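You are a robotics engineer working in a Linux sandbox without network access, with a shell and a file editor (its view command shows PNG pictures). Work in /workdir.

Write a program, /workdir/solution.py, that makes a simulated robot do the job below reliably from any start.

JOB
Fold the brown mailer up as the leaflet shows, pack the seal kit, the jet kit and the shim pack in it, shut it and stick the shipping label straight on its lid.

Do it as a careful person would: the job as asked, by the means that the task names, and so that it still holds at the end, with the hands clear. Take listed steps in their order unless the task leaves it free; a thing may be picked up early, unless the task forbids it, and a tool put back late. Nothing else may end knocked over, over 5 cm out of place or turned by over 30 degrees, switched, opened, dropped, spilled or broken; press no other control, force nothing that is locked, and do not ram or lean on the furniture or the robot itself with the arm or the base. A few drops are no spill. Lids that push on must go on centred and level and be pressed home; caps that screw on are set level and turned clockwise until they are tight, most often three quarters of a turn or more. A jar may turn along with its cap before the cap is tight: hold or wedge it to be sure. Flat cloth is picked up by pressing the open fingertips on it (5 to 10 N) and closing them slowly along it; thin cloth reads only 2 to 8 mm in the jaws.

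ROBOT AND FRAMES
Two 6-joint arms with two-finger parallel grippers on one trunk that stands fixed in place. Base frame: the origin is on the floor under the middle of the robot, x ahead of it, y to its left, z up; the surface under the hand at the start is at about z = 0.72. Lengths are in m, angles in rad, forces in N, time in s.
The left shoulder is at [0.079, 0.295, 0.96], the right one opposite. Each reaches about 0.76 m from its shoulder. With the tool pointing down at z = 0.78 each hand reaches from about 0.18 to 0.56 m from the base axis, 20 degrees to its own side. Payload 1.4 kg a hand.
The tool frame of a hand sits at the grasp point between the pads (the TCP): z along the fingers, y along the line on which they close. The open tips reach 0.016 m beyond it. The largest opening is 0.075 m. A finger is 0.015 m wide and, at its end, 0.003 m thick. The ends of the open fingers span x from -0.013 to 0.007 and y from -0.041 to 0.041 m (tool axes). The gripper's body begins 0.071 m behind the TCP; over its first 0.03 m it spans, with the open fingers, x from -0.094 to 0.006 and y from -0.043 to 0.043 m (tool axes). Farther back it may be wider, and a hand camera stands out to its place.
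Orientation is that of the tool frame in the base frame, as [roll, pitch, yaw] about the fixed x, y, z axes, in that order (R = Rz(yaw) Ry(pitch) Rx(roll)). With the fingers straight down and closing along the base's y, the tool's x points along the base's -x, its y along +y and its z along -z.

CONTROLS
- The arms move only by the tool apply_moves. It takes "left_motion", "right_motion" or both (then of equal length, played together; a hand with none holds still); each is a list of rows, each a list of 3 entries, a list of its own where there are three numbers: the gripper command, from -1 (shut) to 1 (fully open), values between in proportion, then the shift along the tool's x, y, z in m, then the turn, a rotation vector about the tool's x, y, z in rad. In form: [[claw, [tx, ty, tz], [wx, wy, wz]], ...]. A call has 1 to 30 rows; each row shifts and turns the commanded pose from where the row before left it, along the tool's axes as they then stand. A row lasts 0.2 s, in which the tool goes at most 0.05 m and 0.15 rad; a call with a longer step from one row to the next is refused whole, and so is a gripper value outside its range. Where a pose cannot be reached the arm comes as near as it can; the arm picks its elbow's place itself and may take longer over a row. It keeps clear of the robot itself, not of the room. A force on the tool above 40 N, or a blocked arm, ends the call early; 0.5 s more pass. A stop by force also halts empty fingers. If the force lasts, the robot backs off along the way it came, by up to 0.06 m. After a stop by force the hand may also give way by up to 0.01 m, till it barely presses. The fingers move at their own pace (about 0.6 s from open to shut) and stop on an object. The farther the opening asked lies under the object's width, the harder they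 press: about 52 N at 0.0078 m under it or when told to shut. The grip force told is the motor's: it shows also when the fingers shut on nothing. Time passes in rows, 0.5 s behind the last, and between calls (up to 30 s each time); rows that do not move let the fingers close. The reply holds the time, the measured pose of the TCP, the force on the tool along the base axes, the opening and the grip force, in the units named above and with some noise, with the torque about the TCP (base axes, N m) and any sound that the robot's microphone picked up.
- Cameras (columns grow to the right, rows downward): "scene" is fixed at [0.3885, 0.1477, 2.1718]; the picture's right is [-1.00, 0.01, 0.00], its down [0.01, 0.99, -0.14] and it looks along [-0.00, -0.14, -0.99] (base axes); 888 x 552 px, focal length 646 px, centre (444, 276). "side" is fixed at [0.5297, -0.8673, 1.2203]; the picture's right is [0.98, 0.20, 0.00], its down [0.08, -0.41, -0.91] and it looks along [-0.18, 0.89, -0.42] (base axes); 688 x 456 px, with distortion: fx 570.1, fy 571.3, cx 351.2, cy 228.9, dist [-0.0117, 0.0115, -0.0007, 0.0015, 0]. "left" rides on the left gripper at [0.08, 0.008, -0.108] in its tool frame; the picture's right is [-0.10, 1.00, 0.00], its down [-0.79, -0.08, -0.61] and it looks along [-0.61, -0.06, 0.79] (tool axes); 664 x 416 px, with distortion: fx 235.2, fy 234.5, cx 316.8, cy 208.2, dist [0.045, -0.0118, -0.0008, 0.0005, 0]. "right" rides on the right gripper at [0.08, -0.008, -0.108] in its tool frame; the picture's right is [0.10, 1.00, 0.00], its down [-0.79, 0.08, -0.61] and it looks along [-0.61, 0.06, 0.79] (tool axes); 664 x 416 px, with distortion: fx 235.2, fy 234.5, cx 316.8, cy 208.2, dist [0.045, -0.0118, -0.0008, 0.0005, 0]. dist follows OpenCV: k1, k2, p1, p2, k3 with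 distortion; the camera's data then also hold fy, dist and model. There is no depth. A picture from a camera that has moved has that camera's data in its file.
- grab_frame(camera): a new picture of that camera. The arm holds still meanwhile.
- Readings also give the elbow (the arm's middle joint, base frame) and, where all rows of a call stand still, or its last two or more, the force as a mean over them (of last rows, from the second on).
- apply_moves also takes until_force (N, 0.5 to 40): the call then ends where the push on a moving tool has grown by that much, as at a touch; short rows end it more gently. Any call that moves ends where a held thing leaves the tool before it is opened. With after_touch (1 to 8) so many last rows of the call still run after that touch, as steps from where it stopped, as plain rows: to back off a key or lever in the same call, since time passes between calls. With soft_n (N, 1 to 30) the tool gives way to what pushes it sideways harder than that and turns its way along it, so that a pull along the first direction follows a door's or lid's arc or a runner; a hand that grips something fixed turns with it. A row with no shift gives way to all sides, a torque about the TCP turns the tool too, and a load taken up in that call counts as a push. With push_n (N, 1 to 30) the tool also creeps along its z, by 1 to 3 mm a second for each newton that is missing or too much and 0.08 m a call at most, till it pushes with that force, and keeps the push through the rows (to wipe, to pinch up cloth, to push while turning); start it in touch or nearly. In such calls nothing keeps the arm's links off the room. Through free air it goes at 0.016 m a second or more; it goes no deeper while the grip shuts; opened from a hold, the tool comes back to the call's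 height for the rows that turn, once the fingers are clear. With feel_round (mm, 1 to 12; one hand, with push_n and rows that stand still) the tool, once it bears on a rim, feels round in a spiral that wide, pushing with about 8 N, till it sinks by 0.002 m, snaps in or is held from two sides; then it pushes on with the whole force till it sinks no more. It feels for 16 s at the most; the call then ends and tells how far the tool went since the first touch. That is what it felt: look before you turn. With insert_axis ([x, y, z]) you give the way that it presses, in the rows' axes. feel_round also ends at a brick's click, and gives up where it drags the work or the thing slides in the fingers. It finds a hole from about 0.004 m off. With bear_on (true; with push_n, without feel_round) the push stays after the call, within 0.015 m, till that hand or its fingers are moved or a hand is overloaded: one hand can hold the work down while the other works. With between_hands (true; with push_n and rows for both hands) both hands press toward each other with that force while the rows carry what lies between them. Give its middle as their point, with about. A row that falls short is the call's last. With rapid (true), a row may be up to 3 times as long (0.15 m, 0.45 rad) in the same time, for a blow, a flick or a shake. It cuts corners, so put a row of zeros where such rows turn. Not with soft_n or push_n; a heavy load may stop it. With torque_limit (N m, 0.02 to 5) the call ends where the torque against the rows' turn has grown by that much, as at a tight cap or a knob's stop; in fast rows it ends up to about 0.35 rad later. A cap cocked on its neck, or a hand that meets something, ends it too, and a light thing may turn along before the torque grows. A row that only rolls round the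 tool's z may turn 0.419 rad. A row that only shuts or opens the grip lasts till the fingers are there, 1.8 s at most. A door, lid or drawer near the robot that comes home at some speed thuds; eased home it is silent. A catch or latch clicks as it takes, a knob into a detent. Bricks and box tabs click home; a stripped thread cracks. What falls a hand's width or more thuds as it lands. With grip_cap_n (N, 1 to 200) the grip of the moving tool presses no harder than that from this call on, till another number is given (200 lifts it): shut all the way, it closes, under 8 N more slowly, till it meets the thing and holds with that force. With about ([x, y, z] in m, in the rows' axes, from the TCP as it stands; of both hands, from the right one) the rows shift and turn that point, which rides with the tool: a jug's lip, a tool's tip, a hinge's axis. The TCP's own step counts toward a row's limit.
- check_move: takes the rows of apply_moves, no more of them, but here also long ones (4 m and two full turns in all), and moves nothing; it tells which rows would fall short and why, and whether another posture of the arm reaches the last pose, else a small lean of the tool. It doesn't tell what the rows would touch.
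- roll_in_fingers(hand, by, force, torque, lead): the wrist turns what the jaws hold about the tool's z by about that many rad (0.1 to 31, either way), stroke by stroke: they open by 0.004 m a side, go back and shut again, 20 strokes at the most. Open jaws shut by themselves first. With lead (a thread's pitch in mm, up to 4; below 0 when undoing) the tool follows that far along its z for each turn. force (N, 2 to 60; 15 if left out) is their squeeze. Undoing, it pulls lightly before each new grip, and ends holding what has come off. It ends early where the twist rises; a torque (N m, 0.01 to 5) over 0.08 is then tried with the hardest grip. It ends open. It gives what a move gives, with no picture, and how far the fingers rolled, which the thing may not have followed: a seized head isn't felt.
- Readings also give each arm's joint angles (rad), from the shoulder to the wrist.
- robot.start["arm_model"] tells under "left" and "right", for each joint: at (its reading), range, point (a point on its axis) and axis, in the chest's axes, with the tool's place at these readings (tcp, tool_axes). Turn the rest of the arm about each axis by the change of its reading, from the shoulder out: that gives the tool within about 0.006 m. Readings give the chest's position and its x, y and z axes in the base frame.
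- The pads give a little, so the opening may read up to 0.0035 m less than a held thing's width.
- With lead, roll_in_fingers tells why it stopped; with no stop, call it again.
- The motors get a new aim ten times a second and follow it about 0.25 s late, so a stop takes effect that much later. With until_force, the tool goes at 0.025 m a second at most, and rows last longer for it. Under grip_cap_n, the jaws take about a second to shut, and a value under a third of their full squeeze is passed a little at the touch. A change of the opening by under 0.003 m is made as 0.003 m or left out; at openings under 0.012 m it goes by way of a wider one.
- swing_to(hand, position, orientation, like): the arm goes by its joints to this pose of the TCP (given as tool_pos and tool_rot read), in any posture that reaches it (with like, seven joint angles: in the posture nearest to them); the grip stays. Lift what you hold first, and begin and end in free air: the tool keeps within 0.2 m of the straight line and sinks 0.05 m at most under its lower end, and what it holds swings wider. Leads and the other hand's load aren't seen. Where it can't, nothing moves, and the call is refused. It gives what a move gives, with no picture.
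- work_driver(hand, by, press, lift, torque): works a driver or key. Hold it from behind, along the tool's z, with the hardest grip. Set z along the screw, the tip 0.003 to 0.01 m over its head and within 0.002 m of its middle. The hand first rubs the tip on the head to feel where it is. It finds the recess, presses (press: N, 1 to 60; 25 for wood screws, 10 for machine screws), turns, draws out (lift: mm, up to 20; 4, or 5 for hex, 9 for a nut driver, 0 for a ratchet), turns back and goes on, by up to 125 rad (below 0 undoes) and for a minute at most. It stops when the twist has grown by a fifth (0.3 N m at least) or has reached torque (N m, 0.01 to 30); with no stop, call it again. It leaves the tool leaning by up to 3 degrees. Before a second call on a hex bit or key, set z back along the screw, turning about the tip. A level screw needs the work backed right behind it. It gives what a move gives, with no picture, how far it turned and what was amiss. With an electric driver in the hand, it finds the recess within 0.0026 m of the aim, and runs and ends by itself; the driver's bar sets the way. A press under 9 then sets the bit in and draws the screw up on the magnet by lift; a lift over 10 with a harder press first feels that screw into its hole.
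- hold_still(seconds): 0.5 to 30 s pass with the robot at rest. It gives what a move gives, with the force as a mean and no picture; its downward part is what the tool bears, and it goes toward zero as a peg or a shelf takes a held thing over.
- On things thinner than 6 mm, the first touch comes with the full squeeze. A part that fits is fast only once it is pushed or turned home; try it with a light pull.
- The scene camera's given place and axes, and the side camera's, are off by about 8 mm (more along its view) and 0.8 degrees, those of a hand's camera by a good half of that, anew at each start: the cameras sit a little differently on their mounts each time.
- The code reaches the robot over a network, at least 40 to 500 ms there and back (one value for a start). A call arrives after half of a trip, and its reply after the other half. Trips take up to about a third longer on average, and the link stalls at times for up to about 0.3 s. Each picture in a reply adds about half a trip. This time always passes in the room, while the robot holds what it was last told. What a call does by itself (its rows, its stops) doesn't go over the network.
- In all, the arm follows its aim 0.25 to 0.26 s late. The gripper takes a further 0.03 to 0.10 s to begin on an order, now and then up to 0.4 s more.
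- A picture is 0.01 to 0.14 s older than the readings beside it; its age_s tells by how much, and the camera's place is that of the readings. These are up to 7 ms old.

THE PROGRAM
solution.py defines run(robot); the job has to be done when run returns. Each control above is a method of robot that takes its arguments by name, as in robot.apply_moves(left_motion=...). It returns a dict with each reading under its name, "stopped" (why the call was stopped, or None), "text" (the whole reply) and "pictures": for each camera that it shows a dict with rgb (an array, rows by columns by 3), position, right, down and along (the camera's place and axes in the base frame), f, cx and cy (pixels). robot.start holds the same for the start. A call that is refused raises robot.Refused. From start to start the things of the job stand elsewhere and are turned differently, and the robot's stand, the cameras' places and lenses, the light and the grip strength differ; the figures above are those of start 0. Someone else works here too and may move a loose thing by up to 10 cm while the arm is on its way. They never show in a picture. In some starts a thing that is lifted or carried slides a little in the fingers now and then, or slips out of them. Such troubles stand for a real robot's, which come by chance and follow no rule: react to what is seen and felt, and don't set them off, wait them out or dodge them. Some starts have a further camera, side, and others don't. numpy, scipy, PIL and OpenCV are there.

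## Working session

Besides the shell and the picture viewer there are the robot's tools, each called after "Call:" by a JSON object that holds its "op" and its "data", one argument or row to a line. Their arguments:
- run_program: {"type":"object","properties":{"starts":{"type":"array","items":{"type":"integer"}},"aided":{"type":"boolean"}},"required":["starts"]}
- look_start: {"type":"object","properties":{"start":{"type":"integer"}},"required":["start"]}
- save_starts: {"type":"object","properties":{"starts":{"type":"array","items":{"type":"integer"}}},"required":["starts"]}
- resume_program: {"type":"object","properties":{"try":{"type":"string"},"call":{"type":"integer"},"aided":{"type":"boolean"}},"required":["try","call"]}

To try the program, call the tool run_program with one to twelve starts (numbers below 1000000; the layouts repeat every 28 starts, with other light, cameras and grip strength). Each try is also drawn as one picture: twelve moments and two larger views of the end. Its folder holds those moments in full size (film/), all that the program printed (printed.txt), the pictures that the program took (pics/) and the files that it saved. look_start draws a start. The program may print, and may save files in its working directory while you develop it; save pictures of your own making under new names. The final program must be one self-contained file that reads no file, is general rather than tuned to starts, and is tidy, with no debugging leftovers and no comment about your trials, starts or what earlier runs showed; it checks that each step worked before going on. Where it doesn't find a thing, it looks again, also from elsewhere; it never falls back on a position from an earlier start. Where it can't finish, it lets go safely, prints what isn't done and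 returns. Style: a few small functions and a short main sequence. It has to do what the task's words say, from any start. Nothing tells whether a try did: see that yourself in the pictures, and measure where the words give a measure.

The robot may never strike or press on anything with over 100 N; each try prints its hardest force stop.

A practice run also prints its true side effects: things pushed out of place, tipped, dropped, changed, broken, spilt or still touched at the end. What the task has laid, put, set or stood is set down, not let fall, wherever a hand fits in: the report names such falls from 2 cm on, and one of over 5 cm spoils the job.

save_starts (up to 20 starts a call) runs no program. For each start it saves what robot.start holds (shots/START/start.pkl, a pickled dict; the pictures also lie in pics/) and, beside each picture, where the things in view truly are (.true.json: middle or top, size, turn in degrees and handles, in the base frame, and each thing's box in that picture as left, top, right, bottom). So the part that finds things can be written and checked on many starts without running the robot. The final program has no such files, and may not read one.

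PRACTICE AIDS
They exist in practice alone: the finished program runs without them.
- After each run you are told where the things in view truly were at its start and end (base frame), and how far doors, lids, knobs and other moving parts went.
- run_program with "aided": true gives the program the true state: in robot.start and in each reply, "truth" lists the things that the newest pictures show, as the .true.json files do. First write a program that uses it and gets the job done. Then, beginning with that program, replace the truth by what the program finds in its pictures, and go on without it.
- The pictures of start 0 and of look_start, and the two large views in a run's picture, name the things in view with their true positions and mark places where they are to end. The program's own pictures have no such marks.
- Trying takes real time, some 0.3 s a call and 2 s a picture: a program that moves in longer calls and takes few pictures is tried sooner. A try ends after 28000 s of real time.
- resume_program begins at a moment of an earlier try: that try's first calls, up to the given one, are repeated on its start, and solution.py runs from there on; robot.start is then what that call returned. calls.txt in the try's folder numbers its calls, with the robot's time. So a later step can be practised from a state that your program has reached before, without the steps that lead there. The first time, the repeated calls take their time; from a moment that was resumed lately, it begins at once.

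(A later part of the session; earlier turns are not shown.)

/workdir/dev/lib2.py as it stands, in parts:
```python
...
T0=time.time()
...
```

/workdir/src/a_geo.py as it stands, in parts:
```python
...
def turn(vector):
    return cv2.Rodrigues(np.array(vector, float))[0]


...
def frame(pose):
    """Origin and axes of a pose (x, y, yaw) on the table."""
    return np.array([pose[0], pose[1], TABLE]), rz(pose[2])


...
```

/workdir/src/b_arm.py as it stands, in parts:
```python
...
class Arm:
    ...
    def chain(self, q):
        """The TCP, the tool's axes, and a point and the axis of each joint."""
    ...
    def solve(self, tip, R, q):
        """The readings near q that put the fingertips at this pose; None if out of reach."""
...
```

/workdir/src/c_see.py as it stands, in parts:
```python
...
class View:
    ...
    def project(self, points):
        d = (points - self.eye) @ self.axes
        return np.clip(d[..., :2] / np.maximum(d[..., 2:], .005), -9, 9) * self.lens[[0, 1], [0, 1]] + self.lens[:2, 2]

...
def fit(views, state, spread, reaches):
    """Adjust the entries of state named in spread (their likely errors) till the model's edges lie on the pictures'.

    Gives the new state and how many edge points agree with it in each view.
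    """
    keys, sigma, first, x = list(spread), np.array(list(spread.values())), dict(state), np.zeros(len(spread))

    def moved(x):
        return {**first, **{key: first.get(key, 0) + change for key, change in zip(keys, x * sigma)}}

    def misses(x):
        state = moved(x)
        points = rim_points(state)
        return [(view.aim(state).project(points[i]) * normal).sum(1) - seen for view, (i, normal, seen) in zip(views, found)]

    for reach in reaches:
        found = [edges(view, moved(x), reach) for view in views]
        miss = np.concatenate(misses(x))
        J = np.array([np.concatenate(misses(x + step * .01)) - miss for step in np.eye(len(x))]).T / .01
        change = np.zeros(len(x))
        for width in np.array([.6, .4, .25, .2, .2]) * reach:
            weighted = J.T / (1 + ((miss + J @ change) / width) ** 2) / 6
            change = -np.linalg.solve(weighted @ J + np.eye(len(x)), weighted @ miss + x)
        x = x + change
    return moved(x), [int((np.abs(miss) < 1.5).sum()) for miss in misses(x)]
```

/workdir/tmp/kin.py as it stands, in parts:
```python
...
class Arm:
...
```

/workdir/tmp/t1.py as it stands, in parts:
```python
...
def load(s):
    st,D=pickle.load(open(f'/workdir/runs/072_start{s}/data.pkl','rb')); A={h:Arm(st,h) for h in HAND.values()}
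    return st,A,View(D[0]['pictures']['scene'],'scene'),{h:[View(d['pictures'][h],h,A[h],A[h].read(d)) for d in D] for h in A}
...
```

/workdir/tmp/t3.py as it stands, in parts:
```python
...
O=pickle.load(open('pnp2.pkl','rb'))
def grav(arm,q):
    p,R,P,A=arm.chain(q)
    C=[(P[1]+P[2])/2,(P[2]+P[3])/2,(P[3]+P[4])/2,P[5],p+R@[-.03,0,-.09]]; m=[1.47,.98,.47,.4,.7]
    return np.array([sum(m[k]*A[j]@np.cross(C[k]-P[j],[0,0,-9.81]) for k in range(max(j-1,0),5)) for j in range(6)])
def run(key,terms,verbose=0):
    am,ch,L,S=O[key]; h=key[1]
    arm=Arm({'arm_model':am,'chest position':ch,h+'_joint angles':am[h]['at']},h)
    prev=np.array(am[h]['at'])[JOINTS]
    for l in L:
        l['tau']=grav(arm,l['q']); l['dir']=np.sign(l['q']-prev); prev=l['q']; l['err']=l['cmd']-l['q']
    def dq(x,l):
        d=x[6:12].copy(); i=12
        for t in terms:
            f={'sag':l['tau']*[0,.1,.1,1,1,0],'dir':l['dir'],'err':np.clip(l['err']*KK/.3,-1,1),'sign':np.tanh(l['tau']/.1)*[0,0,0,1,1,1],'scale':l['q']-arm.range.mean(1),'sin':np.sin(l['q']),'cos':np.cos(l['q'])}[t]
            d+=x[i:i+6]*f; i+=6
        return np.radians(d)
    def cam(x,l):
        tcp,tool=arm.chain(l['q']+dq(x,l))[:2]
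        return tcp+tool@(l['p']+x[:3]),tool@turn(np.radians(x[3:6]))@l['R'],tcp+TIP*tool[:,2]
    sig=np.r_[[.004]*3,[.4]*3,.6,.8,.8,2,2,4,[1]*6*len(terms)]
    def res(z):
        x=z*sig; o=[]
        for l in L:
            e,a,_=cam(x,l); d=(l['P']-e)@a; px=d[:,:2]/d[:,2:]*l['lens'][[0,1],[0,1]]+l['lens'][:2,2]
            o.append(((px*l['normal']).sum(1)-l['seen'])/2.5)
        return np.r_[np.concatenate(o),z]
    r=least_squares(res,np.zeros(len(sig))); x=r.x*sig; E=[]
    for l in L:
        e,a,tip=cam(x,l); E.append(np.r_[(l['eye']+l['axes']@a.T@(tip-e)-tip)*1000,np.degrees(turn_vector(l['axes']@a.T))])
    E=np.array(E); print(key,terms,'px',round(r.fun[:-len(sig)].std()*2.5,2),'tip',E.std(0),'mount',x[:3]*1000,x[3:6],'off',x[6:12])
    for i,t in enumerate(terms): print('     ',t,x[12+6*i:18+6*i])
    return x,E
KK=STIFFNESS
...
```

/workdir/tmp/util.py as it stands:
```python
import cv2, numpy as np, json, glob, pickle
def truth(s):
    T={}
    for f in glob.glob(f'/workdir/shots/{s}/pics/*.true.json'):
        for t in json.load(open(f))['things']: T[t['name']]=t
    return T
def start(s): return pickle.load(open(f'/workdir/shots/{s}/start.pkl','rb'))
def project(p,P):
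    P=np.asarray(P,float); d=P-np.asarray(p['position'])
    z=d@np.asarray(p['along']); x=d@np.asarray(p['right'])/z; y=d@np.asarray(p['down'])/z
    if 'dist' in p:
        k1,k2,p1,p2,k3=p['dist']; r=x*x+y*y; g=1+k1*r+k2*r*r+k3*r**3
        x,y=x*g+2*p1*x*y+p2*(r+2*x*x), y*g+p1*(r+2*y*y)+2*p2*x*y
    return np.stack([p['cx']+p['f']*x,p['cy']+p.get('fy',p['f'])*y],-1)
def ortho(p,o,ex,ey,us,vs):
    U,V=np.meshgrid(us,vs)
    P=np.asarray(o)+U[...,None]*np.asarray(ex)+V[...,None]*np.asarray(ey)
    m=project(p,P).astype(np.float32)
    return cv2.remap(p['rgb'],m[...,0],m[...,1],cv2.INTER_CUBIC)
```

```bash
cd /workdir/tmp; sed -i 's/def run(key,terms,verbose=0):/def run(key,terms,base=0):/; s/        return tcp+tool@(l\[.p.\]+x\[:3\]),/        if base: T=turn(np.radians(x[-3:])); tcp=np.array([.35,0,.72])+T@(tcp-[.35,0,.72])+x[-6:-3]; tool=T@tool\n&/; s/\[1\]\*6\*len(terms)\]/[1]*6*len(terms),[.02,.02,.02,1,1,1]*base]/' t3.py; sed -i "s/    return x,E/    if base: print('     base',x[-6:-3]*1000,x[-3:])\n    return x,E/" t3.py; cat > t4.py <<'E'
from t3 import *
for key in O: run(key,['sag','dir'],1)
E
python3 t4.py; python3 - <<'E'
from util import *
for s in(24,13,6): print(truth(s)['brown mailer'])
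E
```

```text
(24, 'right') ['sag', 'dir'] px 0.44 tip [0.59 0.44 0.79 0.12 0.18 0.1 ] mount [-1.52  2.03 -2.23] [-0.14  0.2  -0.  ] off [ 0.1  -0.44  0.56  1.47  2.18  3.49]
      sag [ 0.    0.62  0.92  0.33  0.68 -0.  ]
      dir [-0.14 -0.07 -0.04 -0.09 -0.01 -0.  ]
     base [10.89  3.6   0.88] [ 0.04 -0.54  0.38]
(24, 'left') ['sag', 'dir'] px 0.47 tip [0.41 0.59 0.69 0.1  0.16 0.1 ] mount [-4.73  1.32 -1.85] [-0.46 -0.43 -0.09] off [ 0.15 -0.52  0.69  0.18  0.49  5.64]
      sag [-0.    0.75  1.07  0.26  0.66  0.  ]
      dir [-0.13 -0.05 -0.03 -0.07 -0.03  0.  ]
     base [8.98 2.54 3.57] [ 0.   -0.85 -0.56]
(13, 'right') ['sag', 'dir'] px 0.52 tip [0.64 0.71 0.57 0.08 0.12 0.14] mount [-0.9  -0.89 -2.77] [ 0.47 -0.12  0.02] off [ 0.31 -0.35  0.08 -0.18  2.08  0.97]
      sag [-0.    0.68  0.87  0.24  0.5  -0.  ]
      dir [-0.08 -0.02  0.   -0.04 -0.02 -0.04]
     base [3.42 4.4  2.27] [ 0.25 -0.74  0.86]
(13, 'left') ['sag', 'dir'] px 0.5 tip [0.86 0.62 0.6  0.13 0.16 0.1 ] mount [-0.51  0.73  0.82] [-0.38  0.06 -0.03] off [-0.04 -0.22  0.54 -1.9   0.01  0.83]
      sag [-0.    0.65  0.63  0.35  0.65  0.  ]
      dir [-0.16 -0.01 -0.02 -0.08 -0.03  0.01]
     base [-0.2   0.23  5.48] [-0.06 -0.92  0.11]
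(6, 'right') ['sag', 'dir'] px 0.41 tip [0.85 0.59 1.1  0.17 0.16 0.12] mount [-7.35  2.2   4.09] [-0.18  0.33 -0.03] off [-0.17 -0.51  0.8   1.32 -1.33  0.58]
      sag [0.   0.67 0.88 0.21 0.61 0.  ]
      dir [-0.1  -0.03 -0.01 -0.08  0.02 -0.  ]
     base [16.29 -2.02  1.22] [ 0.02 -0.64 -0.24]
(6, 'left') ['sag', 'dir'] px 0.53 tip [0.85 0.83 1.62 0.23 0.14 0.17] mount [-1.43 -2.21 -1.08] [0.03 0.   0.07] off [ 0.01 -0.79  0.69 -0.29 -1.15 -1.46]
      sag [0.   0.76 1.33 0.21 0.8  0.  ]
      dir [-0.12 -0.1  -0.04 -0.05  0.01 -0.02]
     base [9.66 0.3  1.46] [ 0.04 -0.47 -0.15]
{'name': 'brown mailer', 'centre': [0.377, -0.019, 0.721], 'size': [0.206, 0.123, 0.003], 'yaw': -99.0, 'tilt': 0, 'foot_top_z': [0.72, 0.723], 'box': [-36, 154, 93, 222]}
{'name': 'brown mailer', 'centre': [0.332, 0.057, 0.721], 'size': [0.206, 0.123, 0.003], 'yaw': -73.0, 'tilt': 0, 'foot_top_z': [0.72, 0.723], 'box': [-5, 17, 197, 174]}
{'name': 'brown mailer', 'centre': [0.364, -0.076, 0.721], 'size': [0.206, 0.123, 0.003], 'yaw': -72.0, 'tilt': 0, 'foot_top_z': [0.72, 0.723], 'box': [-36, 160, 91, 244]}
```

```bash
cd /workdir/tmp; cat > t6.py <<'E'
from t1 import *
st,A,sc,VW=load(24)
ims=[]
for v in(VW['right'][1],VW['right'][0],VW['left'][4],VW['left'][9]):
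    im=v.rgb[170:416,170:470].clip(0,255).astype(np.uint8); ims.append(cv2.resize(im,None,fx=2,fy=2,interpolation=cv2.INTER_CUBIC))
cv2.imwrite('a.png',np.vstack([np.hstack(ims[:2]),np.hstack(ims[2:])])[...,::-1])
E
python3 t6.py
```

```text
(no output)
```

View /workdir/tmp/a.png

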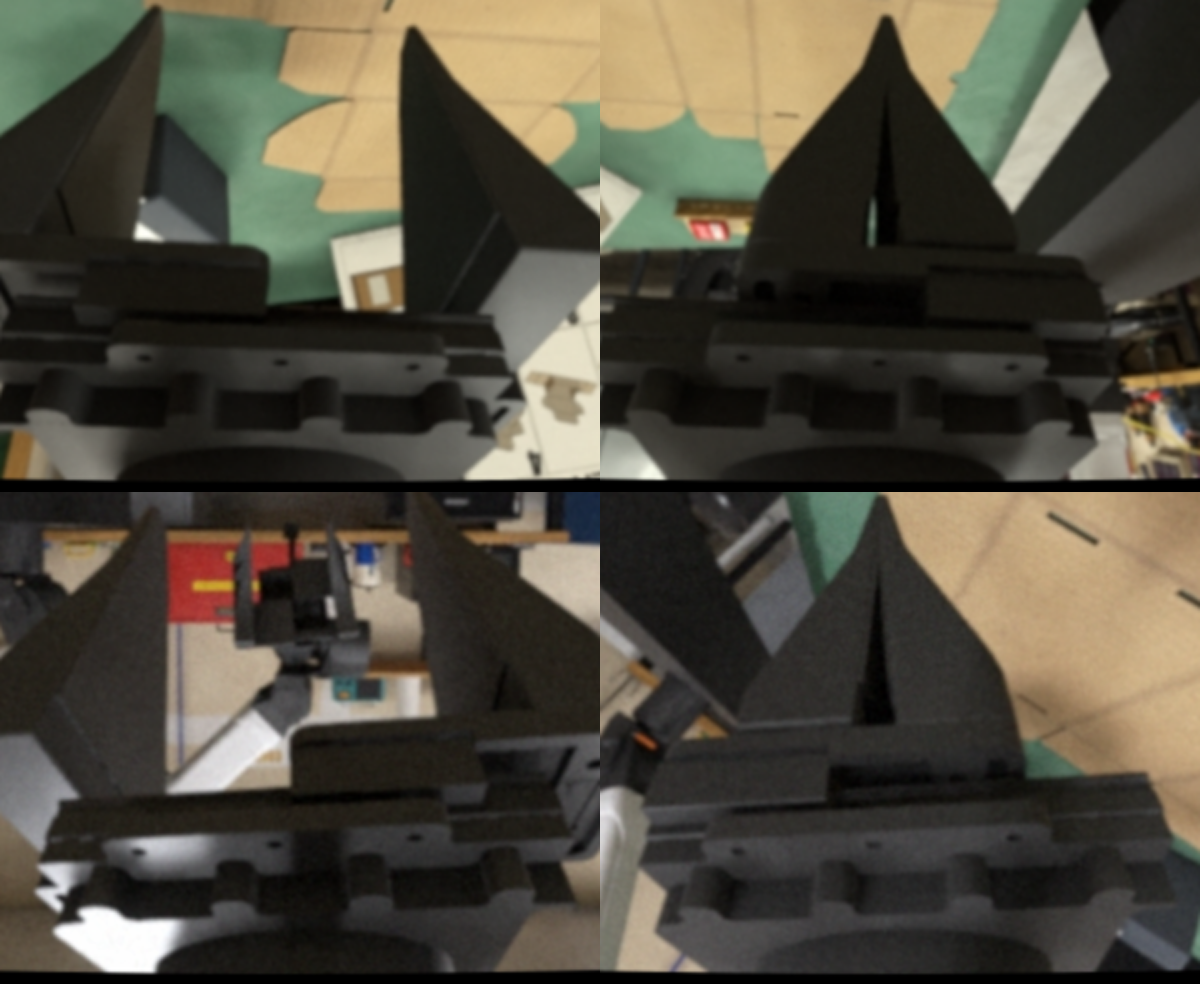

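```bash
cd /workdir/tmp; cat > t7.py <<'E'
from t3 import *
import t1, io, contextlib
def apex(views,guess):
    c,r=np.round(guess).astype(int)
    lum=np.max([v.rgb[r-22:r+26,c-22:c+23,1] for v in views],0)
    lo,hi=np.percentile(lum,[3,60]); d=np.clip((hi*.75+lo*.25-lum)/(.5*(hi-lo)),0,1); w=d.sum(1)
    i=np.flatnonzero(w<2)[-1]; y=i+(2-w[i])/(w[i+1]-w[i]); x=(d[i+1:i+5].sum(0)@np.arange(45))/d[i+1:i+5].sum()
    return np.array([c-22+x,r-22+y])
for s in(24,13,6):
    st,A,sc,VW=t1.load(s)
    for h in A:
        with contextlib.redirect_stdout(io.StringIO()): x,E=run((s,h),['sag','dir'],1)
        v=VW[h][0]
        for name,xx in(('nom',x*0),('fit',x)):
          v.eye,v.axes=v.p+xx[:3],turn(np.radians(xx[3:6]))@v.R; o=[]
          for y,views in((-.039,[v for i,v in enumerate(VW[h]) if i%3]),(.039,[v for i,v in enumerate(VW[h]) if i%3]),(0,VW[h][::3])):
            px=apex(views,v.project(np.array([.004,y,TIP]))); ray=v.axes@np.linalg.solve(v.lens,[*px,1]); o.append((v.eye+ray*(TIP-v.eye[2])/ray[2])[:2]*1000)
          print(s,h,name,*o,'span',round(o[1][1]-o[0][1],2))
E
python3 t7.py
```

```text
24 right nom [  6.7 -42.5] [ 7.3 35.6] [ 7.4 -3.4] span 78.08
24 right fit [  4.5 -40.7] [ 5.1 38.7] [ 5.2 -1. ] span 79.35
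24 left nom [ 13.  -40.5] [13.1 37. ] [13.3 -1.9] span 77.48
24 left fit [  6.2 -38.8] [ 6.1 40. ] [6.4 0.4] span 78.87
13 right nom [  7.4 -37.6] [ 7.3 40.3] [7.6 1.4] span 77.89
13 right fit [  4.4 -40.3] [ 4.6 39.4] [ 4.8 -0.4] span 79.64
13 left nom [  5.8 -40.7] [ 5.8 38.7] [ 6. -1.] span 79.34
13 left fit [  6.2 -38.6] [ 5.8 40.1] [6.2 0.6] span 78.69
6 right nom [  8.8 -45.2] [ 9.  38.5] [ 9.1 -3.2] span 83.68
6 right fit [  4.8 -41.2] [ 4.9 39.5] [ 5.  -0.7] span 80.66
6 left nom [  6.7 -37.8] [ 7.3 41.2] [7.1 1.6] span 78.94
6 left fit [  4.7 -40.5] [ 5.2 39.1] [ 5.  -0.8] span 79.64
```

```bash
cd /workdir/tmp; cat > t8.py <<'E'
from t3 import *
from util import truth
SAG=np.array([0,.068,.09,.26,.65,0]); DIR=np.array([-.13,-.05,-.02,-.07,0,0])
def run2(key,extra):
    am,ch,L,S=O[key]; h=key[1]; t=truth(key[0])['brown mailer']; o,M=frame((*t['centre'][:2],t['yaw']))
    arm=Arm({'arm_model':am,'chest position':ch,h+'_joint angles':am[h]['at']},h); prev=np.array(am[h]['at'])[JOINTS]; P0=arm.points.copy(); T0=arm.tcp.copy()
    for l in L: l['tau']=grav(arm,l['q']); l['dir']=np.sign(l['q']-prev); prev=l['q']
    sig=np.r_[[.004]*3,[.4]*3,.6,.8,.8,2,2,4,[.02]*3,[1e-6]*3,[1e-9]*5]
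    if 'tilt' in extra: sig[15:18]=1
    if 'scale' in extra: sig[18:20]=.02
    if 'link' in extra: sig[20:23]=.02
    def res(z):
        x=z*sig; out=[]; arm.points=P0.copy(); arm.tcp=T0.copy()
        for k,j in enumerate((1,2,3)):
            d=(P0[j+1]-P0[j])*x[20+k]; arm.points[j+1:]+=d; arm.tcp=arm.tcp+d
        for l in L:
            tcp,tool=arm.chain(l['q']+np.radians(x[6:12]+SAG*l['tau']+DIR*l['dir']))[:2]
            T=turn(np.radians(x[15:18])); tcp=P0[0]+T@(tcp-P0[0])+x[12:15]; tool=T@tool
            e,a=tcp+tool@(l['p']+x[:3]),tool@turn(np.radians(x[3:6]))@l['R']
            P=o+((l['P']-o)@M*[1+x[18],1+x[19],1])@M.T
            d=(P-e)@a; px=d[:,:2]/d[:,2:]*l['lens'][[0,1],[0,1]]+l['lens'][:2,2]
            out.append(((px*l['normal']).sum(1)-l['seen'])/2.5)
        return np.r_[np.concatenate(out),z]
    r=least_squares(res,np.zeros(len(sig))); x=r.x*sig
    print(key,'px',round(r.fun[:-len(sig)].std()*2.5,2),'m',(x[:3]*1000).round(1),'off',x[6:12],'base',(x[12:15]*1000).round(1),x[15:18],'sc',x[18:20]*100,x[20:]*100)
for extra in('','tilt','scale','link','scale link tilt'):
    print(extra)
    for key in O: run2(key,extra)
E
python3 t8.py
```

```text
(24, 'right') px 0.5 m [-1.4  2.3 -2.8] off [ 0.43 -1.05  0.97  1.26  2.16  3.43] base [12.8  1.7 -0.8] [-0. -0.  0.] sc [0. 0.] [0. 0. 0.]
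(24, 'left') px 0.59 m [-4.5  1.2 -1.8] off [ 0.68 -1.01  1.16 -0.23  0.49  5.56] base [10.6  5.7  2.8] [0. 0. 0.] sc [0. 0.] [0. 0. 0.]
(13, 'right') px 0.59 m [-0.4 -1.  -1.9] off [ 1.23 -0.99  0.29 -0.37  1.93  1.  ] base [ 6.5 -1.4  0.3] [-0.  0.  0.] sc [-0.  0.] [-0.  0.  0.]
(13, 'left') px 0.66 m [0.6 0.8 0.6] off [-0.11 -0.97  1.07 -2.41  0.1   0.79] base [-1.3 -0.9  4.4] [-0. -0.  0.] sc [0. 0.] [0. 0. 0.]
(6, 'right') px 0.53 m [-7.3  2.1  5.2] off [-0.41 -1.07  1.1   1.08 -1.31  0.53] base [13.8 -1.1  0.6] [-0. -0. -0.] sc [0. 0.] [0. 0. 0.]
(6, 'left') px 0.6 m [-1.4 -2.8 -0.8] off [ 0.13 -0.97  0.9  -0.38 -1.12 -1.51] base [9.7 1.5 0.7] [ 0. -0. -0.] sc [0. 0.] [0. 0. 0.]
tilt
(24, 'right') px 0.45 m [-1.6  2.2 -3. ] off [ 0.12 -0.61  0.69  1.46  2.15  3.45] base [11.6  1.8 -2.6] [ 0.03 -0.5   0.33] sc [0. 0.] [0. 0. 0.]
(24, 'left') px 0.48 m [-4.6  1.3 -2.1] off [ 0.19 -0.34  0.65  0.18  0.5   5.63] base [ 8.6  5.3 -0.5] [ 0.   -0.84 -0.51] sc [0. 0.] [0. 0. 0.]
(13, 'right') px 0.54 m [-1.1 -0.8 -2.4] off [ 0.33 -0.36  0.01 -0.2   2.02  1.02] base [ 5.4 -1.5 -2.3] [ 0.25 -0.64  0.93] sc [0. 0.] [0. 0. 0.]
(13, 'left') px 0.52 m [-0.3  0.8 -0.1] off [-0.03 -0.16  0.57 -2.07  0.06  0.87] base [-3.4 -0.5  0.8] [-0.1  -0.92  0.07] sc [0. 0.] [0. 0. 0.]
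(6, 'right') px 0.43 m [-7.3  2.   4.8] off [-0.11 -0.51  0.72  1.35 -1.33  0.59] base [12.4 -1.1 -1.8] [ 0.02 -0.64 -0.3 ] sc [0. 0.] [0. 0. 0.]
(6, 'left') px 0.55 m [-1.3 -2.5 -0.8] off [ 0.03 -0.68  0.64 -0.14 -1.14 -1.49] base [ 8.4  1.1 -0.8] [ 0.1  -0.44 -0.09] sc [0. 0.] [0. 0. 0.]
scale
(24, 'right') px 0.49 m [-1.2  2.2 -2.8] off [ 0.43 -1.09  0.93  1.31  2.14  3.44] base [12.4  1.  -0.6] [ 0. -0. -0.] sc [0.29 0.33] [0. 0. 0.]
(24, 'left') px 0.55 m [-4.1  1.5 -1.6] off [ 0.71 -1.12  0.99 -0.05  0.42  5.58] base [10.   8.5  2.7] [-0. -0.  0.] sc [1.05 0.67] [0. 0. 0.]
(13, 'right') px 0.58 m [-0.2 -1.1 -1.9] off [ 1.25 -1.03  0.23 -0.32  1.88  0.99] base [ 6.5 -3.1  0.4] [ 0. -0. -0.] sc [0.6  0.43] [-0. -0.  0.]
(13, 'left') px 0.65 m [0.8 0.9 0.6] off [-0.11 -0.99  0.96 -2.29  0.09  0.8 ] base [-1.4 -0.4  4.5] [-0. -0.  0.] sc [0.2  0.32] [0. 0. 0.]
(6, 'right') px 0.51 m [-7.1  1.8  5.3] off [-0.38 -1.03  1.01  1.12 -1.35  0.53] base [13.7 -2.   0.8] [ 0. -0.  0.] sc [0.42 0.05] [0. 0. 0.]
(6, 'left') px 0.57 m [-1.2 -2.6 -0.9] off [ 0.09 -0.95  0.76 -0.27 -1.16 -1.52] base [9.2 2.7 1.3] [ 0. -0.  0.] sc [0.31 0.68] [0. 0. 0.]
link
(24, 'right') px 0.49 m [-1.6  2.2 -3. ] off [ 0.43 -1.07  0.92  1.29  2.13  3.43] base [13.5  1.9 -1.7] [-0.  0.  0.] sc [ 0. -0.] [-0.15 -0.48 -0.02]
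(24, 'left') px 0.55 m [-5.1  1.3 -2.5] off [ 0.69 -1.13  1.05 -0.1   0.4   5.58] base [12.6  5.3  0.5] [ 0. -0. -0.] sc [0. 0.] [-0.56 -1.06  0.09]
(13, 'right') px 0.58 m [-0.9 -1.1 -2.4] off [ 1.22 -1.05  0.26 -0.33  1.88  0.97] base [ 7.7 -1.  -0.9] [ 0. -0. -0.] sc [ 0. -0.] [-0.33 -0.63  0.2 ]
(13, 'left') px 0.64 m [0.5 0.8 0.4] off [-0.1  -0.98  0.95 -2.33  0.06  0.81] base [-0.5 -0.9  2.6] [ 0. -0.  0.] sc [ 0. -0.] [ 0.05 -0.64 -0.15]
(6, 'right') px 0.53 m [-7.2  2.1  5.3] off [-0.39 -1.05  1.    1.13 -1.31  0.56] base [14.4 -1.1 -0.5] [-0. -0.  0.] sc [-0. -0.] [-0.   -0.3  -0.65]
(6, 'left') px 0.57 m [-2.  -2.7 -1.6] off [ 0.11 -1.05  0.84 -0.31 -1.21 -1.51] base [11.2  1.1 -0.7] [ 0. -0.  0.] sc [-0. -0.] [-0.5  -0.86  0.32]
scale link tilt
(24, 'right') px 0.44 m [-0.7  2.1 -2.7] off [ 0.11 -0.7   0.71  1.51  2.14  3.46] base [ 9.5 -0.1 -0.6] [-0.01 -0.49  0.32] sc [0.69 0.84] [0.53 0.7  0.77]
(24, 'left') px 0.45 m [-4.6  1.4 -2.4] off [ 0.19 -0.49  0.66  0.26  0.46  5.64] base [8.3 6.6 0.1] [-0.01 -0.84 -0.52] sc [0.43 0.49] [-0.21  0.08  0.51]
(13, 'right') px 0.53 m [-0.6 -0.8 -2.5] off [ 0.34 -0.43  0.06 -0.19  2.    1.01] base [ 4.2 -3.9 -0.7] [ 0.28 -0.65  0.93] sc [0.68 0.66] [0.22 0.57 0.69]
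(13, 'left') px 0.51 m [-0.4  0.8 -0.3] off [-0.03 -0.19  0.58 -2.05  0.05  0.87] base [-2.6 -1.5  0.8] [-0.05 -0.9   0.08] sc [-0.37 -0.15] [-0.3  -0.22  0.08]
(6, 'right') px 0.43 m [-6.9  2.   5.2] off [-0.11 -0.49  0.7   1.37 -1.32  0.58] base [10.8 -2.3 -0.4] [ 0.04 -0.66 -0.29] sc [0.51 0.43] [0.29 0.62 0.25]
(6, 'left') px 0.52 m [-1.  -2.2 -0.9] off [ 0.02 -0.83  0.59 -0.06 -1.23 -1.52] base [8.1 2.  0.7] [ 0.21 -0.31 -0.05] sc [0.21 0.72] [0.09 0.02 0.63]
```

```bash
cd /workdir
ls runs/046_start24; for r in 046 047 048 058 062 064 068 069 070; do echo "== $r"; f=$(ls runs/${r}_start24/*.py | head -1); sed -n '/^def run(robot)/,$p' $f; done
```

```text
calls.txt
ck_a.pkl
ck_b.pkl
film
film.png
pics
printed.txt
solution.py
== 046
def run(robot):
    b=begin(robot)
    away(b,1,.2); drag(b,-1,.345,0,u=-.03,v=.05); away(b,-1)
    for s in(1,-1):
        ear_lift(b,s) or ear_lift(b,s); press(b,-s,-s*.06,.06,along(-s,22),OPEN,20)
        ear_flat(b,s); need(b,HAND[s]+' back ear',70); away(b,s); away(b,-s); b.track()
    b.ck('a')
    take_ear(b,1,0,0); turn_wall(b,1,0,48,0); b.track()
    take_ear(b,-1,46,4,.012); leave_ear(b,1); turn_wall(b,-1,46,90,4); away(b,1); b.track()
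    b.mv(-1,[ear_grip(-1,a,4+a-46,N=4) for a in(80,70,60,50)],say='lower',fold={'back wall':48}); leave_ear(b,-1); away(b,-1); b.ck('b')
    drag(b,1,.38,0,u=.0,v=-.02)
    front(b,1,.03); need(b,'front wall',70); b.ck('c')
    for s in(1,-1):
        away(b,s); b.track(); press(b,-s,-s*.151,-.01,across(-s,0,10),.04,12)
        front_ear(b,s); away(b,s); away(b,-s)
    b.pic('side','scene'); b.ck('d')
== 047
def run(robot):
    b=begin(robot,46,'b')
    drag(b,.41,0); away(b,-1)
    front(b,1,.03); need(b,'front wall',70); b.ck('c')
    for s in(1,-1):
        away(b,s); b.track(); press(b,-s,-s*.151,-.01,across(-s,0,10),.04,12)
        front_ear(b,s); away(b,s); away(b,-s)
    b.pic('side','scene'); b.ck('d')
== 048
def run(robot):
    b=begin(robot,46,'b')
    drag(b,.43,0); away(b,-1)
    front_lift(b,1); b.ck('c'); front_fold(b,1); need(b,'front wall',70); b.ck('d')
    if 'watch' in b.r: [t for t in b.r['truth'] if t['name']=='brown mailer'][0].update(centre=[.39,0,.721])
    for s in(1,-1):
        away(b,s); b.track(); press(b,-s,-s*.151,-.01,across(-s,0,10),.04,12)
        front_ear(b,s); away(b,s); away(b,-s)
    b.pic('side','scene'); b.ck('e')
== 058
def run(robot):
    b=begin(robot,48,'c')
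    front_fold(b,1,r=.056); need(b,'front wall',90); b.ck('d'); b.fold.update({'back wall':35})
    if 'watch' in b.r: [t for t in b.r['truth'] if t['name']=='brown mailer'][0].update(centre=[.355,.005,.721],yaw=-89)
    for s in(1,-1):
        away(b,s); b.track(); press(b,-s,-s*.165,.0,across(-s,0,10),.04,12)
        front_ear(b,s); away(b,s); away(b,-s)
    b.pic('scene'); b.ck('e')
    for s in(1,-1): inner(b,s) or inner(b,s); away(b,s)
    drag(b,.405,0,u=.14); b.ck('f'); s=1
    take_ear(b,-s,35,-6); turn_wall(b,-s,35,82,-6); b.track(); b.ck('g')
    H=lambda a,p:ear_grip(-s,a,a-38,N=4,P=p,rows=3)
    roll(b,s,H); need(b,'right inner wall',60); b.ck('h')
    click(b,s,H); b.ck('i')
    b.go(left=[ear_grip(-s,89,51,.03,rows=3),b.here(-s,(0,-.03,.08),w=.03)],say='let go'); b.wait(3); b.pic('side','scene'); tab(b,s); b.ck('k')
== 062
def run(robot):
    b=begin(robot,58,'k'); s=-1; b.track()
    G=lambda w,z=.035,**k:at((-s*.101,0.005,z),across(-s,-3,32),w,**k)
    b.mv(-s,[G(.04,.1),G(.04),G(0,rows=5),G(0,F=-8*Z)],say='hold',grip_cap_n=10); away(b,s); b.mv(s,[b.here(s,w=0,rows=3)]); b.track()
    H=lambda a,p:G(0,F=-8*Z-.6*p*U*-s,rows=3)
    roll(b,s,H); need(b,'left inner wall',60); b.ck('l')
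    click(b,s,H)
    b.mv(-s,[G(.04,rows=3),G(.04,.11)],say='let go',grip_cap_n=200); away(b,1); away(b,-1); b.pic('side','scene'); tab(b,s); b.ck('m')
== 064
def run(robot):
    b=begin(robot,62,'l'); s=-1; b.track()
    G=lambda w,z=.035,**k:at((-s*.101,0.005,z),across(-s,-3,32),w,**k)
    click(b,s,None)
    b.mv(-s,[G(0,rows=2),G(.04,rows=3),G(.04,.11)],say='let go',grip_cap_n=200); away(b,1); away(b,-1); b.pic('side','scene'); tab(b,s); b.ck('m')
== 068
def run(robot):
    b=begin(robot,64,'m'); b.track(); b.fold=dict(BOX); b.pic('scene')
    if 'watch' in b.r: b.o=np.array([.404,0,.72]); b.M=rz(-87)
    for n,u in(('seal kit',.054),('jet kit',-.055),('shim pack',0)): pack(b,n,u)
    b.ck('p')
== 069
def run(robot):
    b=begin(robot,68,'p'); b.track(); b.fold=dict(BOX)
    if 'watch' in b.r: b.o=np.array([.404,0,.72]); b.M=rz(-87); b.track=lambda:0
    for s in(1,-1):
        hold_tuck(b,-s); wing(b,s)
        if s==1: b.mv(-s,[tuck_grip(-s,rows=2),tuck_grip(-s,0,.045,rows=2),tuck_grip(-s,0,.045,.085,u=.07),at((-.2,0,.24),along(-1,50),.05)],say='let go')
    b.pic('scene'); b.ck('n')
    close(b); b.pic('scene','side'); b.ck('o')
== 070
def run(robot):
    b=begin(robot,69,'o'); b.pic('scene'); b.track(); b.fold={**BOX,'lid':90,'tuck flap':90,'left lid wing':90,'right lid wing':90}
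    if 'watch' in b.r: b.o=np.array([.415,-.029,.72]); b.M=rz(-87)
    b.mv(-1,[at((-.15,0,.18),across(-1,10,10),.025)]); b.mv(1,[at((.15,-.08,.2),across(1,10,40),.03)])
    label(b); b.ck('q')
```

```bash
cd /workdir; for r in 046 047 048; do echo "== $r"; cut -c1-150 runs/${r}_start24/printed.txt; done
```

```text
== 046
away r 201,20,200 e 1,0,-0 F 1,5,1 w60 M0,0,1/0/0
hold l -30,50,1 e 0,0,-2 F 2,6,6 w75 M0,0,1/0/0
drag l -53,5,2 e -2,-5,-1 F 4,7,4 w75 M-9,-23,1/2/0
up l -52,9,135 e -1,-2,-5 F -3,-6,-2 w75 M-9,-24,2/2/0
away l -200,19,128 e -0,-1,-2 F -0,2,2 w60 M0,0,2/0/0
ear push r 109,88,2 e -3,-2,-1 F -0,3,1 w70 M-15,-2,2/1/0
shut r 110,88,-4 e -1,-2,-6 F 3,-2,16 w69 M-16,-2,2/1/0
turn r 102,87,17 e -1,-3,-8 F -3,3,16 w53 M-22,-3,2/1/0 rbe=40
off r 129,88,61 e -0,-2,-2 F -3,5,-1 w75 M-22,-3,2/2/0 rbe=14
hold l -63,55,1 e -3,-5,-2 F 1,-1,18 w75 M-1,-0,2/0/0
shovel r 73,91,48 e -13,1,6 F 3,-4,0 w39 M-1,-0,2/0/0 rbe=106
flat r 50,91,35 e -9,1,2 F -0,4,-0 w39 M-1,-0,2/0/0 rbe=138
flat r 45,88,9 e -1,-2,1 F 2,-2,6 w38 M-1,-0,1/0/0 rbe=172
off r 58,87,101 e -1,-3,-3 F 0,-1,-2 w38 M-1,-0,2/0/0 rbe=93
away r 199,19,130 e -1,-1,-0 F -2,3,0 w60 M-1,-0,2/0/0
away l -199,20,129 e 1,-0,-1 F -0,1,0 w60 M-1,-0,2/0/0
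ear push l -112,90,2 e -1,0,-1 F -2,-2,3 w70 M8,-0,2/-1/0
shut l -113,89,-4 e -2,-1,-5 F -3,-1,16 w68 M8,-1,2/-1/0
turn l -105,88,18 e -2,-2,-7 F -4,-5,16 w53 M13,-2,2/-1/0 lbe=42
off l -129,89,60 e 0,-1,-3 F 0,-0,-1 w75 M14,-2,2/-1/0 lbe=16
hold r 63,54,-1 e 3,-6,-4 F 0,-1,19 w75 M0,0,1/0/0
shovel l -75,93,47 e 12,3,5 F -2,1,-1 w38 M0,0,1/0/0 lbe=101
flat l -50,92,35 e 9,2,2 F -3,-2,0 w38 M0,0,1/0/0 lbe=136
flat l -45,89,9 e 0,-1,2 F -0,-1,6 w38 M0,0,1/0/0 lbe=172
off l -57,88,101 e 2,-2,-3 F 0,-1,-1 w38 M0,0,1/0/0 lbe=93
away l -199,21,129 e 1,1,-1 F 1,4,0 w60 M0,0,1/0/0
away r 198,19,129 e -2,-1,-1 F -1,4,-0 w60 M0,0,2/0/0
CK a 27 sim 77.7 real 166
pinch r 98,100,43 e -1,0,3 F 0,-1,2 w2 M-6,-1,2/1/0 rbe=90
raise r 97,56,61 e -2,-3,6 F 1,-2,11 w2 M-6,-1,2/1/0 B=47
pinch l -101,61,57 e -2,0,2 F 0,1,0 w2 M-1,-0,1/0/0 lbe=90
leave r 115,27,104 e -1,-0,-1 F -3,2,-2 w30 M-1,-0,2/0/0
raise l -98,23,42 e 1,-0,3 F -1,-1,11 w2 M-0,3,2/-1/0 B=92
away r 199,19,131 e -1,-1,1 F 0,-3,-0 w60 M-0,3,2/-1/0
lower l -99,61,57 e -0,5,2 F -2,-6,3 w2 M1,2,2/-1/0 B=50
leave l -110,29,105 e -1,2,-0 F 2,4,-0 w30 M1,3,2/-1/0 B=41
away l -199,21,129 e 1,1,-1 F -0,5,-0 w60 M1,3,2/-1/0
CK b 36 sim 98.5 real 205
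hold r 1,-21,1 e 1,-1,-2 F -1,2,6 w75 M1,3,1/-1/0
drag r 10,14,0 e 1,8,-3 F 2,-3,5 w75 M5,22,1/-1/0
up r 10,4,136 e 2,-2,-4 F 1,-0,-2 w75 M5,22,2/-1/0
front push r 31,-90,4 e 1,-7,0 F 5,-4,4 w75 M-0,9,2/1/0
shut r 31,-91,-1 e 1,-9,-3 F 1,-5,18 w74 M-0,9,2/1/0
turn r 34,-73,14 e 4,2,-12 F 2,-3,14 w44 M-0,10,2/1/0 F=13 B=39
off r 31,-103,62 e 1,-1,-1 F -3,2,-1 w75 M-0,10,2/1/0
Traceback (most recent call last):
  File "solution.py", line 283, in run
    front(b,1,.03); need(b,'front wall',70); b.ck('c')
    ~~~~~^^^^^^^^^
  File "solution.py", line 208, in front
    b.mv(s,[at((u+s*.04,-.14,.07),along(s,30,15,15))]); press(b,-s,-s*.02,.028,along(-s,30,-10),.044)
    ~~~~^^^^^^^^^^^^^^^^^^^^^^^^^^^^^^^^^^^^^^^^^^^^^^
  File "solution.py", line 135, in mv
    def mv(s,side,way,**k): s.go(**{HAND[side]:way},**k)
                            ~~~~^^^^^^^^^^^^^^^^^^^^^^^^
  File "solution.py", line 96, in go
    if 'short' in s.r['text']: raise RuntimeError(say+s.r['text'][-400:]+s.sound())
                               ^^^^^^^^^^^^^^^^^^^^^^^^^^^^^^^^^^^^^^^^^^^^^^^^^^^^
RuntimeError: int angles: [0.979, 0.134, 0.0, 2.498, -0.017, 1.503, -0.386]
right_elbow: [0.0909, -0.254, 1.222]
right hand out of reach, approached as far as the arm can: row 5 (row 5: the arm would meet the robot's body; short by 0.01 m and 0.087 rad)
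right joints allow a turn about the tool's z of: [0.349, 0.0]
chest position: [0.0, 0.0, 0.9601]
chest axes: [[1.0, 0.0, 0.0], [0.0, 1.0, 0.0], [0.0, 0.0, 1.0]]right hand out of reach, approached as far as the arm can: row 5 (row 5: the arm would 
== 047
drag r 151,-14,2 e 1,-4,-1 F -0,0,6 w0 l -151,-14,1 e -1,-4,-2 F -2,0,5 w0 M1,2,1/-1/0
drag r 154,60,109 e 1,-2,-4 F -0,-0,-2 w0 l -145,29,110 e 0,-1,-3 F -1,0,-2 w0 M4,47,2/5/0
away l -200,20,130 e -0,0,-0 F -1,-0,0 w60 M0,0,2/0/0
front push r 31,-89,4 e 1,-6,0 F 1,-3,2 w75 M-1,10,2/1/0
shut r 30,-91,-2 e 0,-8,-3 F 2,-4,17 w74 M-1,10,2/1/0
turn r 33,-68,8 e 3,7,-18 F -0,-1,14 w25 M-1,11,2/1/0 F=13 B=38
off r 31,-103,62 e 1,-2,-1 F -2,1,-0 w75 M-1,11,2/1/0
front push r 30,-83,4 e 0,-2,0 F 1,-3,2 w75 M0,13,2/1/0
shut r 30,-85,-2 e -0,-4,-3 F 0,-4,16 w74 M0,15,2/1/0
turn r 31,-76,20 e 1,-3,-5 F -2,-0,16 w65 M0,16,1/1/0 F=55
off r 30,-100,62 e 0,-1,-2 F -2,3,-0 w74 M-1,18,1/1/0 F=24
hold l -23,29,4 e -3,1,1 F 1,1,18 w44 M0,0,2/0/0
shovel r 30,-30,67 e -4,18,13 F 4,-9,1 w39 M0,4,10/0/8 F=94 low=2 row=2
flat r 34,-21,48 e -0,-10,3 F 4,-9,9 w38 M2,12,1/3/0 F=104 row=0
STOP 18 stopped in row 5 (right hand): the force on the tool passed its limit 
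Traceback (most recent call last):
  File "solution.py", line 276, in run
    front(b,1,.03); need(b,'front wall',70); b.ck('c')
    ~~~~~^^^^^^^^^
  File "solution.py", line 209, in front
    flatten(b,s,(u,-.0615,0),-V,.074,lambda l:along(s,30,l*.8,15),6.5,20,14); b.fold['front wall']=80
    ~~~~~~~^^^^^^^^^^^^^^^^^^^^^^^^^^^^^^^^^^^^^^^^^^^^^^^^^^^^^^^^^^^^^^^^^
  File "solution.py", line 199, in flatten
    b.mv(s,[A(a,lean) for a in(145,160)]+[A(178,lean,k=1.8,rows=2),A(178,lean,k=1.8,rows=hold)],say='flat')
    ~~~~^^^^^^^^^^^^^^^^^^^^^^^^^^^^^^^^^^^^^^^^^^^^^^^^^^^^^^^^^^^^^^^^^^^^^^^^^^^^^^^^^^^^^^^^^^^^^^^^^^^
  File "solution.py", line 135, in mv
    def mv(s,side,way,**k): s.go(**{HAND[side]:way},**k)
                            ~~~~^^^^^^^^^^^^^^^^^^^^^^^^
  File "solution.py", line 101, in go
    if not opts.get('until_force') and 'left the tool' not in s.r['stopped']: raise RuntimeError('stop')
                                                                              ^^^^^^^^^^^^^^^^^^^^^^^^^^
RuntimeError: stop
== 048
drag r 152,-13,2 e 2,-3,-1 F -2,-0,5 w0 l -151,-13,1 e -1,-3,-2 F -0,3,3 w0 M1,2,1/-1/0
drag r 152,79,110 e 0,-3,-3 F -2,5,-3 w0 l -148,48,109 e -1,-2,-4 F -1,-4,-2 w0 M3,64,2/4/0
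away l -200,20,129 e 0,-0,-1 F -1,-3,-0 w60 M0,0,2/0/0
front push r 40,-85,4 e -0,-2,0 F 4,-6,5 w75 M-3,15,2/1/0
shut r 37,-85,-2 e -3,-2,-3 F 2,-1,16 w72 M-4,19,2/1/0
turn r 41,-69,14 e 1,6,-12 F -1,-1,16 w48 M-4,20,2/1/0 F=8 B=37
off r 41,-103,63 e 1,-2,-0 F -3,2,-1 w75 M-4,20,2/1/0
front push r 40,-83,4 e 0,-2,0 F 1,-3,2 w75 M-1,15,2/1/0
shut r 39,-86,-3 e -1,-5,-4 F 1,-4,16 w74 M-1,15,2/1/0
turn r 40,-76,20 e -0,-3,-6 F 1,-4,16 w66 M-1,17,1/1/0 F=49
off r 41,-100,63 e 1,-1,-1 F -0,1,-0 w75 M-1,18,2/1/0 F=20
CK c 47 sim 129.3 real 62
under r 41,-100,25 e 1,-4,1 F 0,-1,0 w50 M0,4,2/1/0
pinch r 33,-83,48 e -7,4,5 F -1,0,0 w3 M-4,16,4/-1/2 F=52
Traceback (most recent call last):
  File "solution.py", line 287, in run
    front_lift(b,1); b.ck('c'); front_fold(b,1); need(b,'front wall',70); b.ck('d')
                                ~~~~~~~~~~^^^^^
  File "solution.py", line 217, in front_fold
    b.mv(s,[G(a,dv=D(a),F=-6*Z-2*V*(a<120)) for a in np.linspace(62,125,8)],say='turn')
    ~~~~^^^^^^^^^^^^^^^^^^^^^^^^^^^^^^^^^^^^^^^^^^^^^^^^^^^^^^^^^^^^^^^^^^^^^^^^^^^^^^^
  File "solution.py", line 135, in mv
    def mv(s,side,way,**k): s.go(**{HAND[side]:way},**k)
                            ~~~~^^^^^^^^^^^^^^^^^^^^^^^^
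  File "solution.py", line 87, in go
    plans={h:s.H[h].plan([w if world else s.W(w) for w in way],step) for h,way in ways.items()}
             ~~~~~~~~~~~^^^^^^^^^^^^^^^^^^^^^^^^^^^^^^^^^^^^^^^^^^^^
  File "solution.py", line 58, in plan
    if e>1e-3: raise RuntimeError(f'{s.name} cannot reach {p+(p1-p)*i/n} {e} {q}')
               ^^^^^^^^^^^^^^^^^^^^^^^^^^^^^^^^^^^^^^^^^^^^^^^^^^^^^^^^^^^^^^^^^^^
RuntimeError: right cannot reach [ 0.3826 -0.037   0.7615] 0.04300116792180491 [ 0.5443  1.3837  0.5028  1.5059  0.995  -1.1128]
```

```bash
cd /workdir/tmp; cat > t9.py <<'E'
from util import *
ims=[]
for s in(0,3,6,9,13,17,20,24):
    p=start(s)['pictures']['scene']
    im=ortho(p,[0,0,.73],[0,-1,0],[-1,0,0],np.arange(-.66,.66,.0022),np.arange(-.85,-.12,.0022)); cv2.putText(im,str(s),(5,20),0,.7,(255,255,0),2); ims.append(im)
cv2.imwrite('a.png',np.vstack([np.hstack(ims[i:i+2]) for i in(0,2,4,6)])[...,::-1])
for n,t in truth(24).items():
    if 'now' not in t: print({k:v for k,v in t.items() if k!='box'})
E
python3 t9.py
```

```text
{'name': 'brown mailer', 'centre': [0.377, -0.019, 0.721], 'size': [0.206, 0.123, 0.003], 'yaw': -99.0, 'tilt': 0, 'foot_top_z': [0.72, 0.723]}
{'name': 'seal kit', 'centre': [0.435, 0.419, 0.74], 'size': [0.09, 0.052, 0.016], 'yaw': -98.0, 'tilt': 0, 'foot_top_z': [0.732, 0.748]}
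{'name': 'brown mailer inside', 'top': [0.381, -0.02, 0.723], 'size': [0.162, 0.096], 'yaw': -99.0}
{'name': 'jet kit', 'centre': [0.593, 0.397, 0.74], 'size': [0.085, 0.05, 0.016], 'yaw': -98.0, 'tilt': 0, 'foot_top_z': [0.732, 0.748]}
{'name': 'shim pack', 'centre': [0.514, 0.408, 0.74], 'size': [0.075, 0.045, 0.016], 'yaw': -98.0, 'tilt': 0, 'foot_top_z': [0.732, 0.748]}
{'name': 'shipping label', 'centre': [0.529, -0.328, 0.795], 'size': [0.06, 0.09, 0.0], 'yaw': -68.0, 'tilt': 0, 'foot_top_z': [0.794, 0.796]}
{'name': 'label feeder', 'centre': [0.564, -0.314, 0.757], 'size': [0.12, 0.118, 0.075], 'yaw': -68.0, 'tilt': 0, 'foot_top_z': [0.72, 0.795]}
{'name': 'parts order board', 'centre': [0.512, 0.398, 0.734], 'size': [0.24, 0.13, 0.028], 'yaw': 172.0, 'tilt': 0, 'foot_top_z': [0.72, 0.748]}
```

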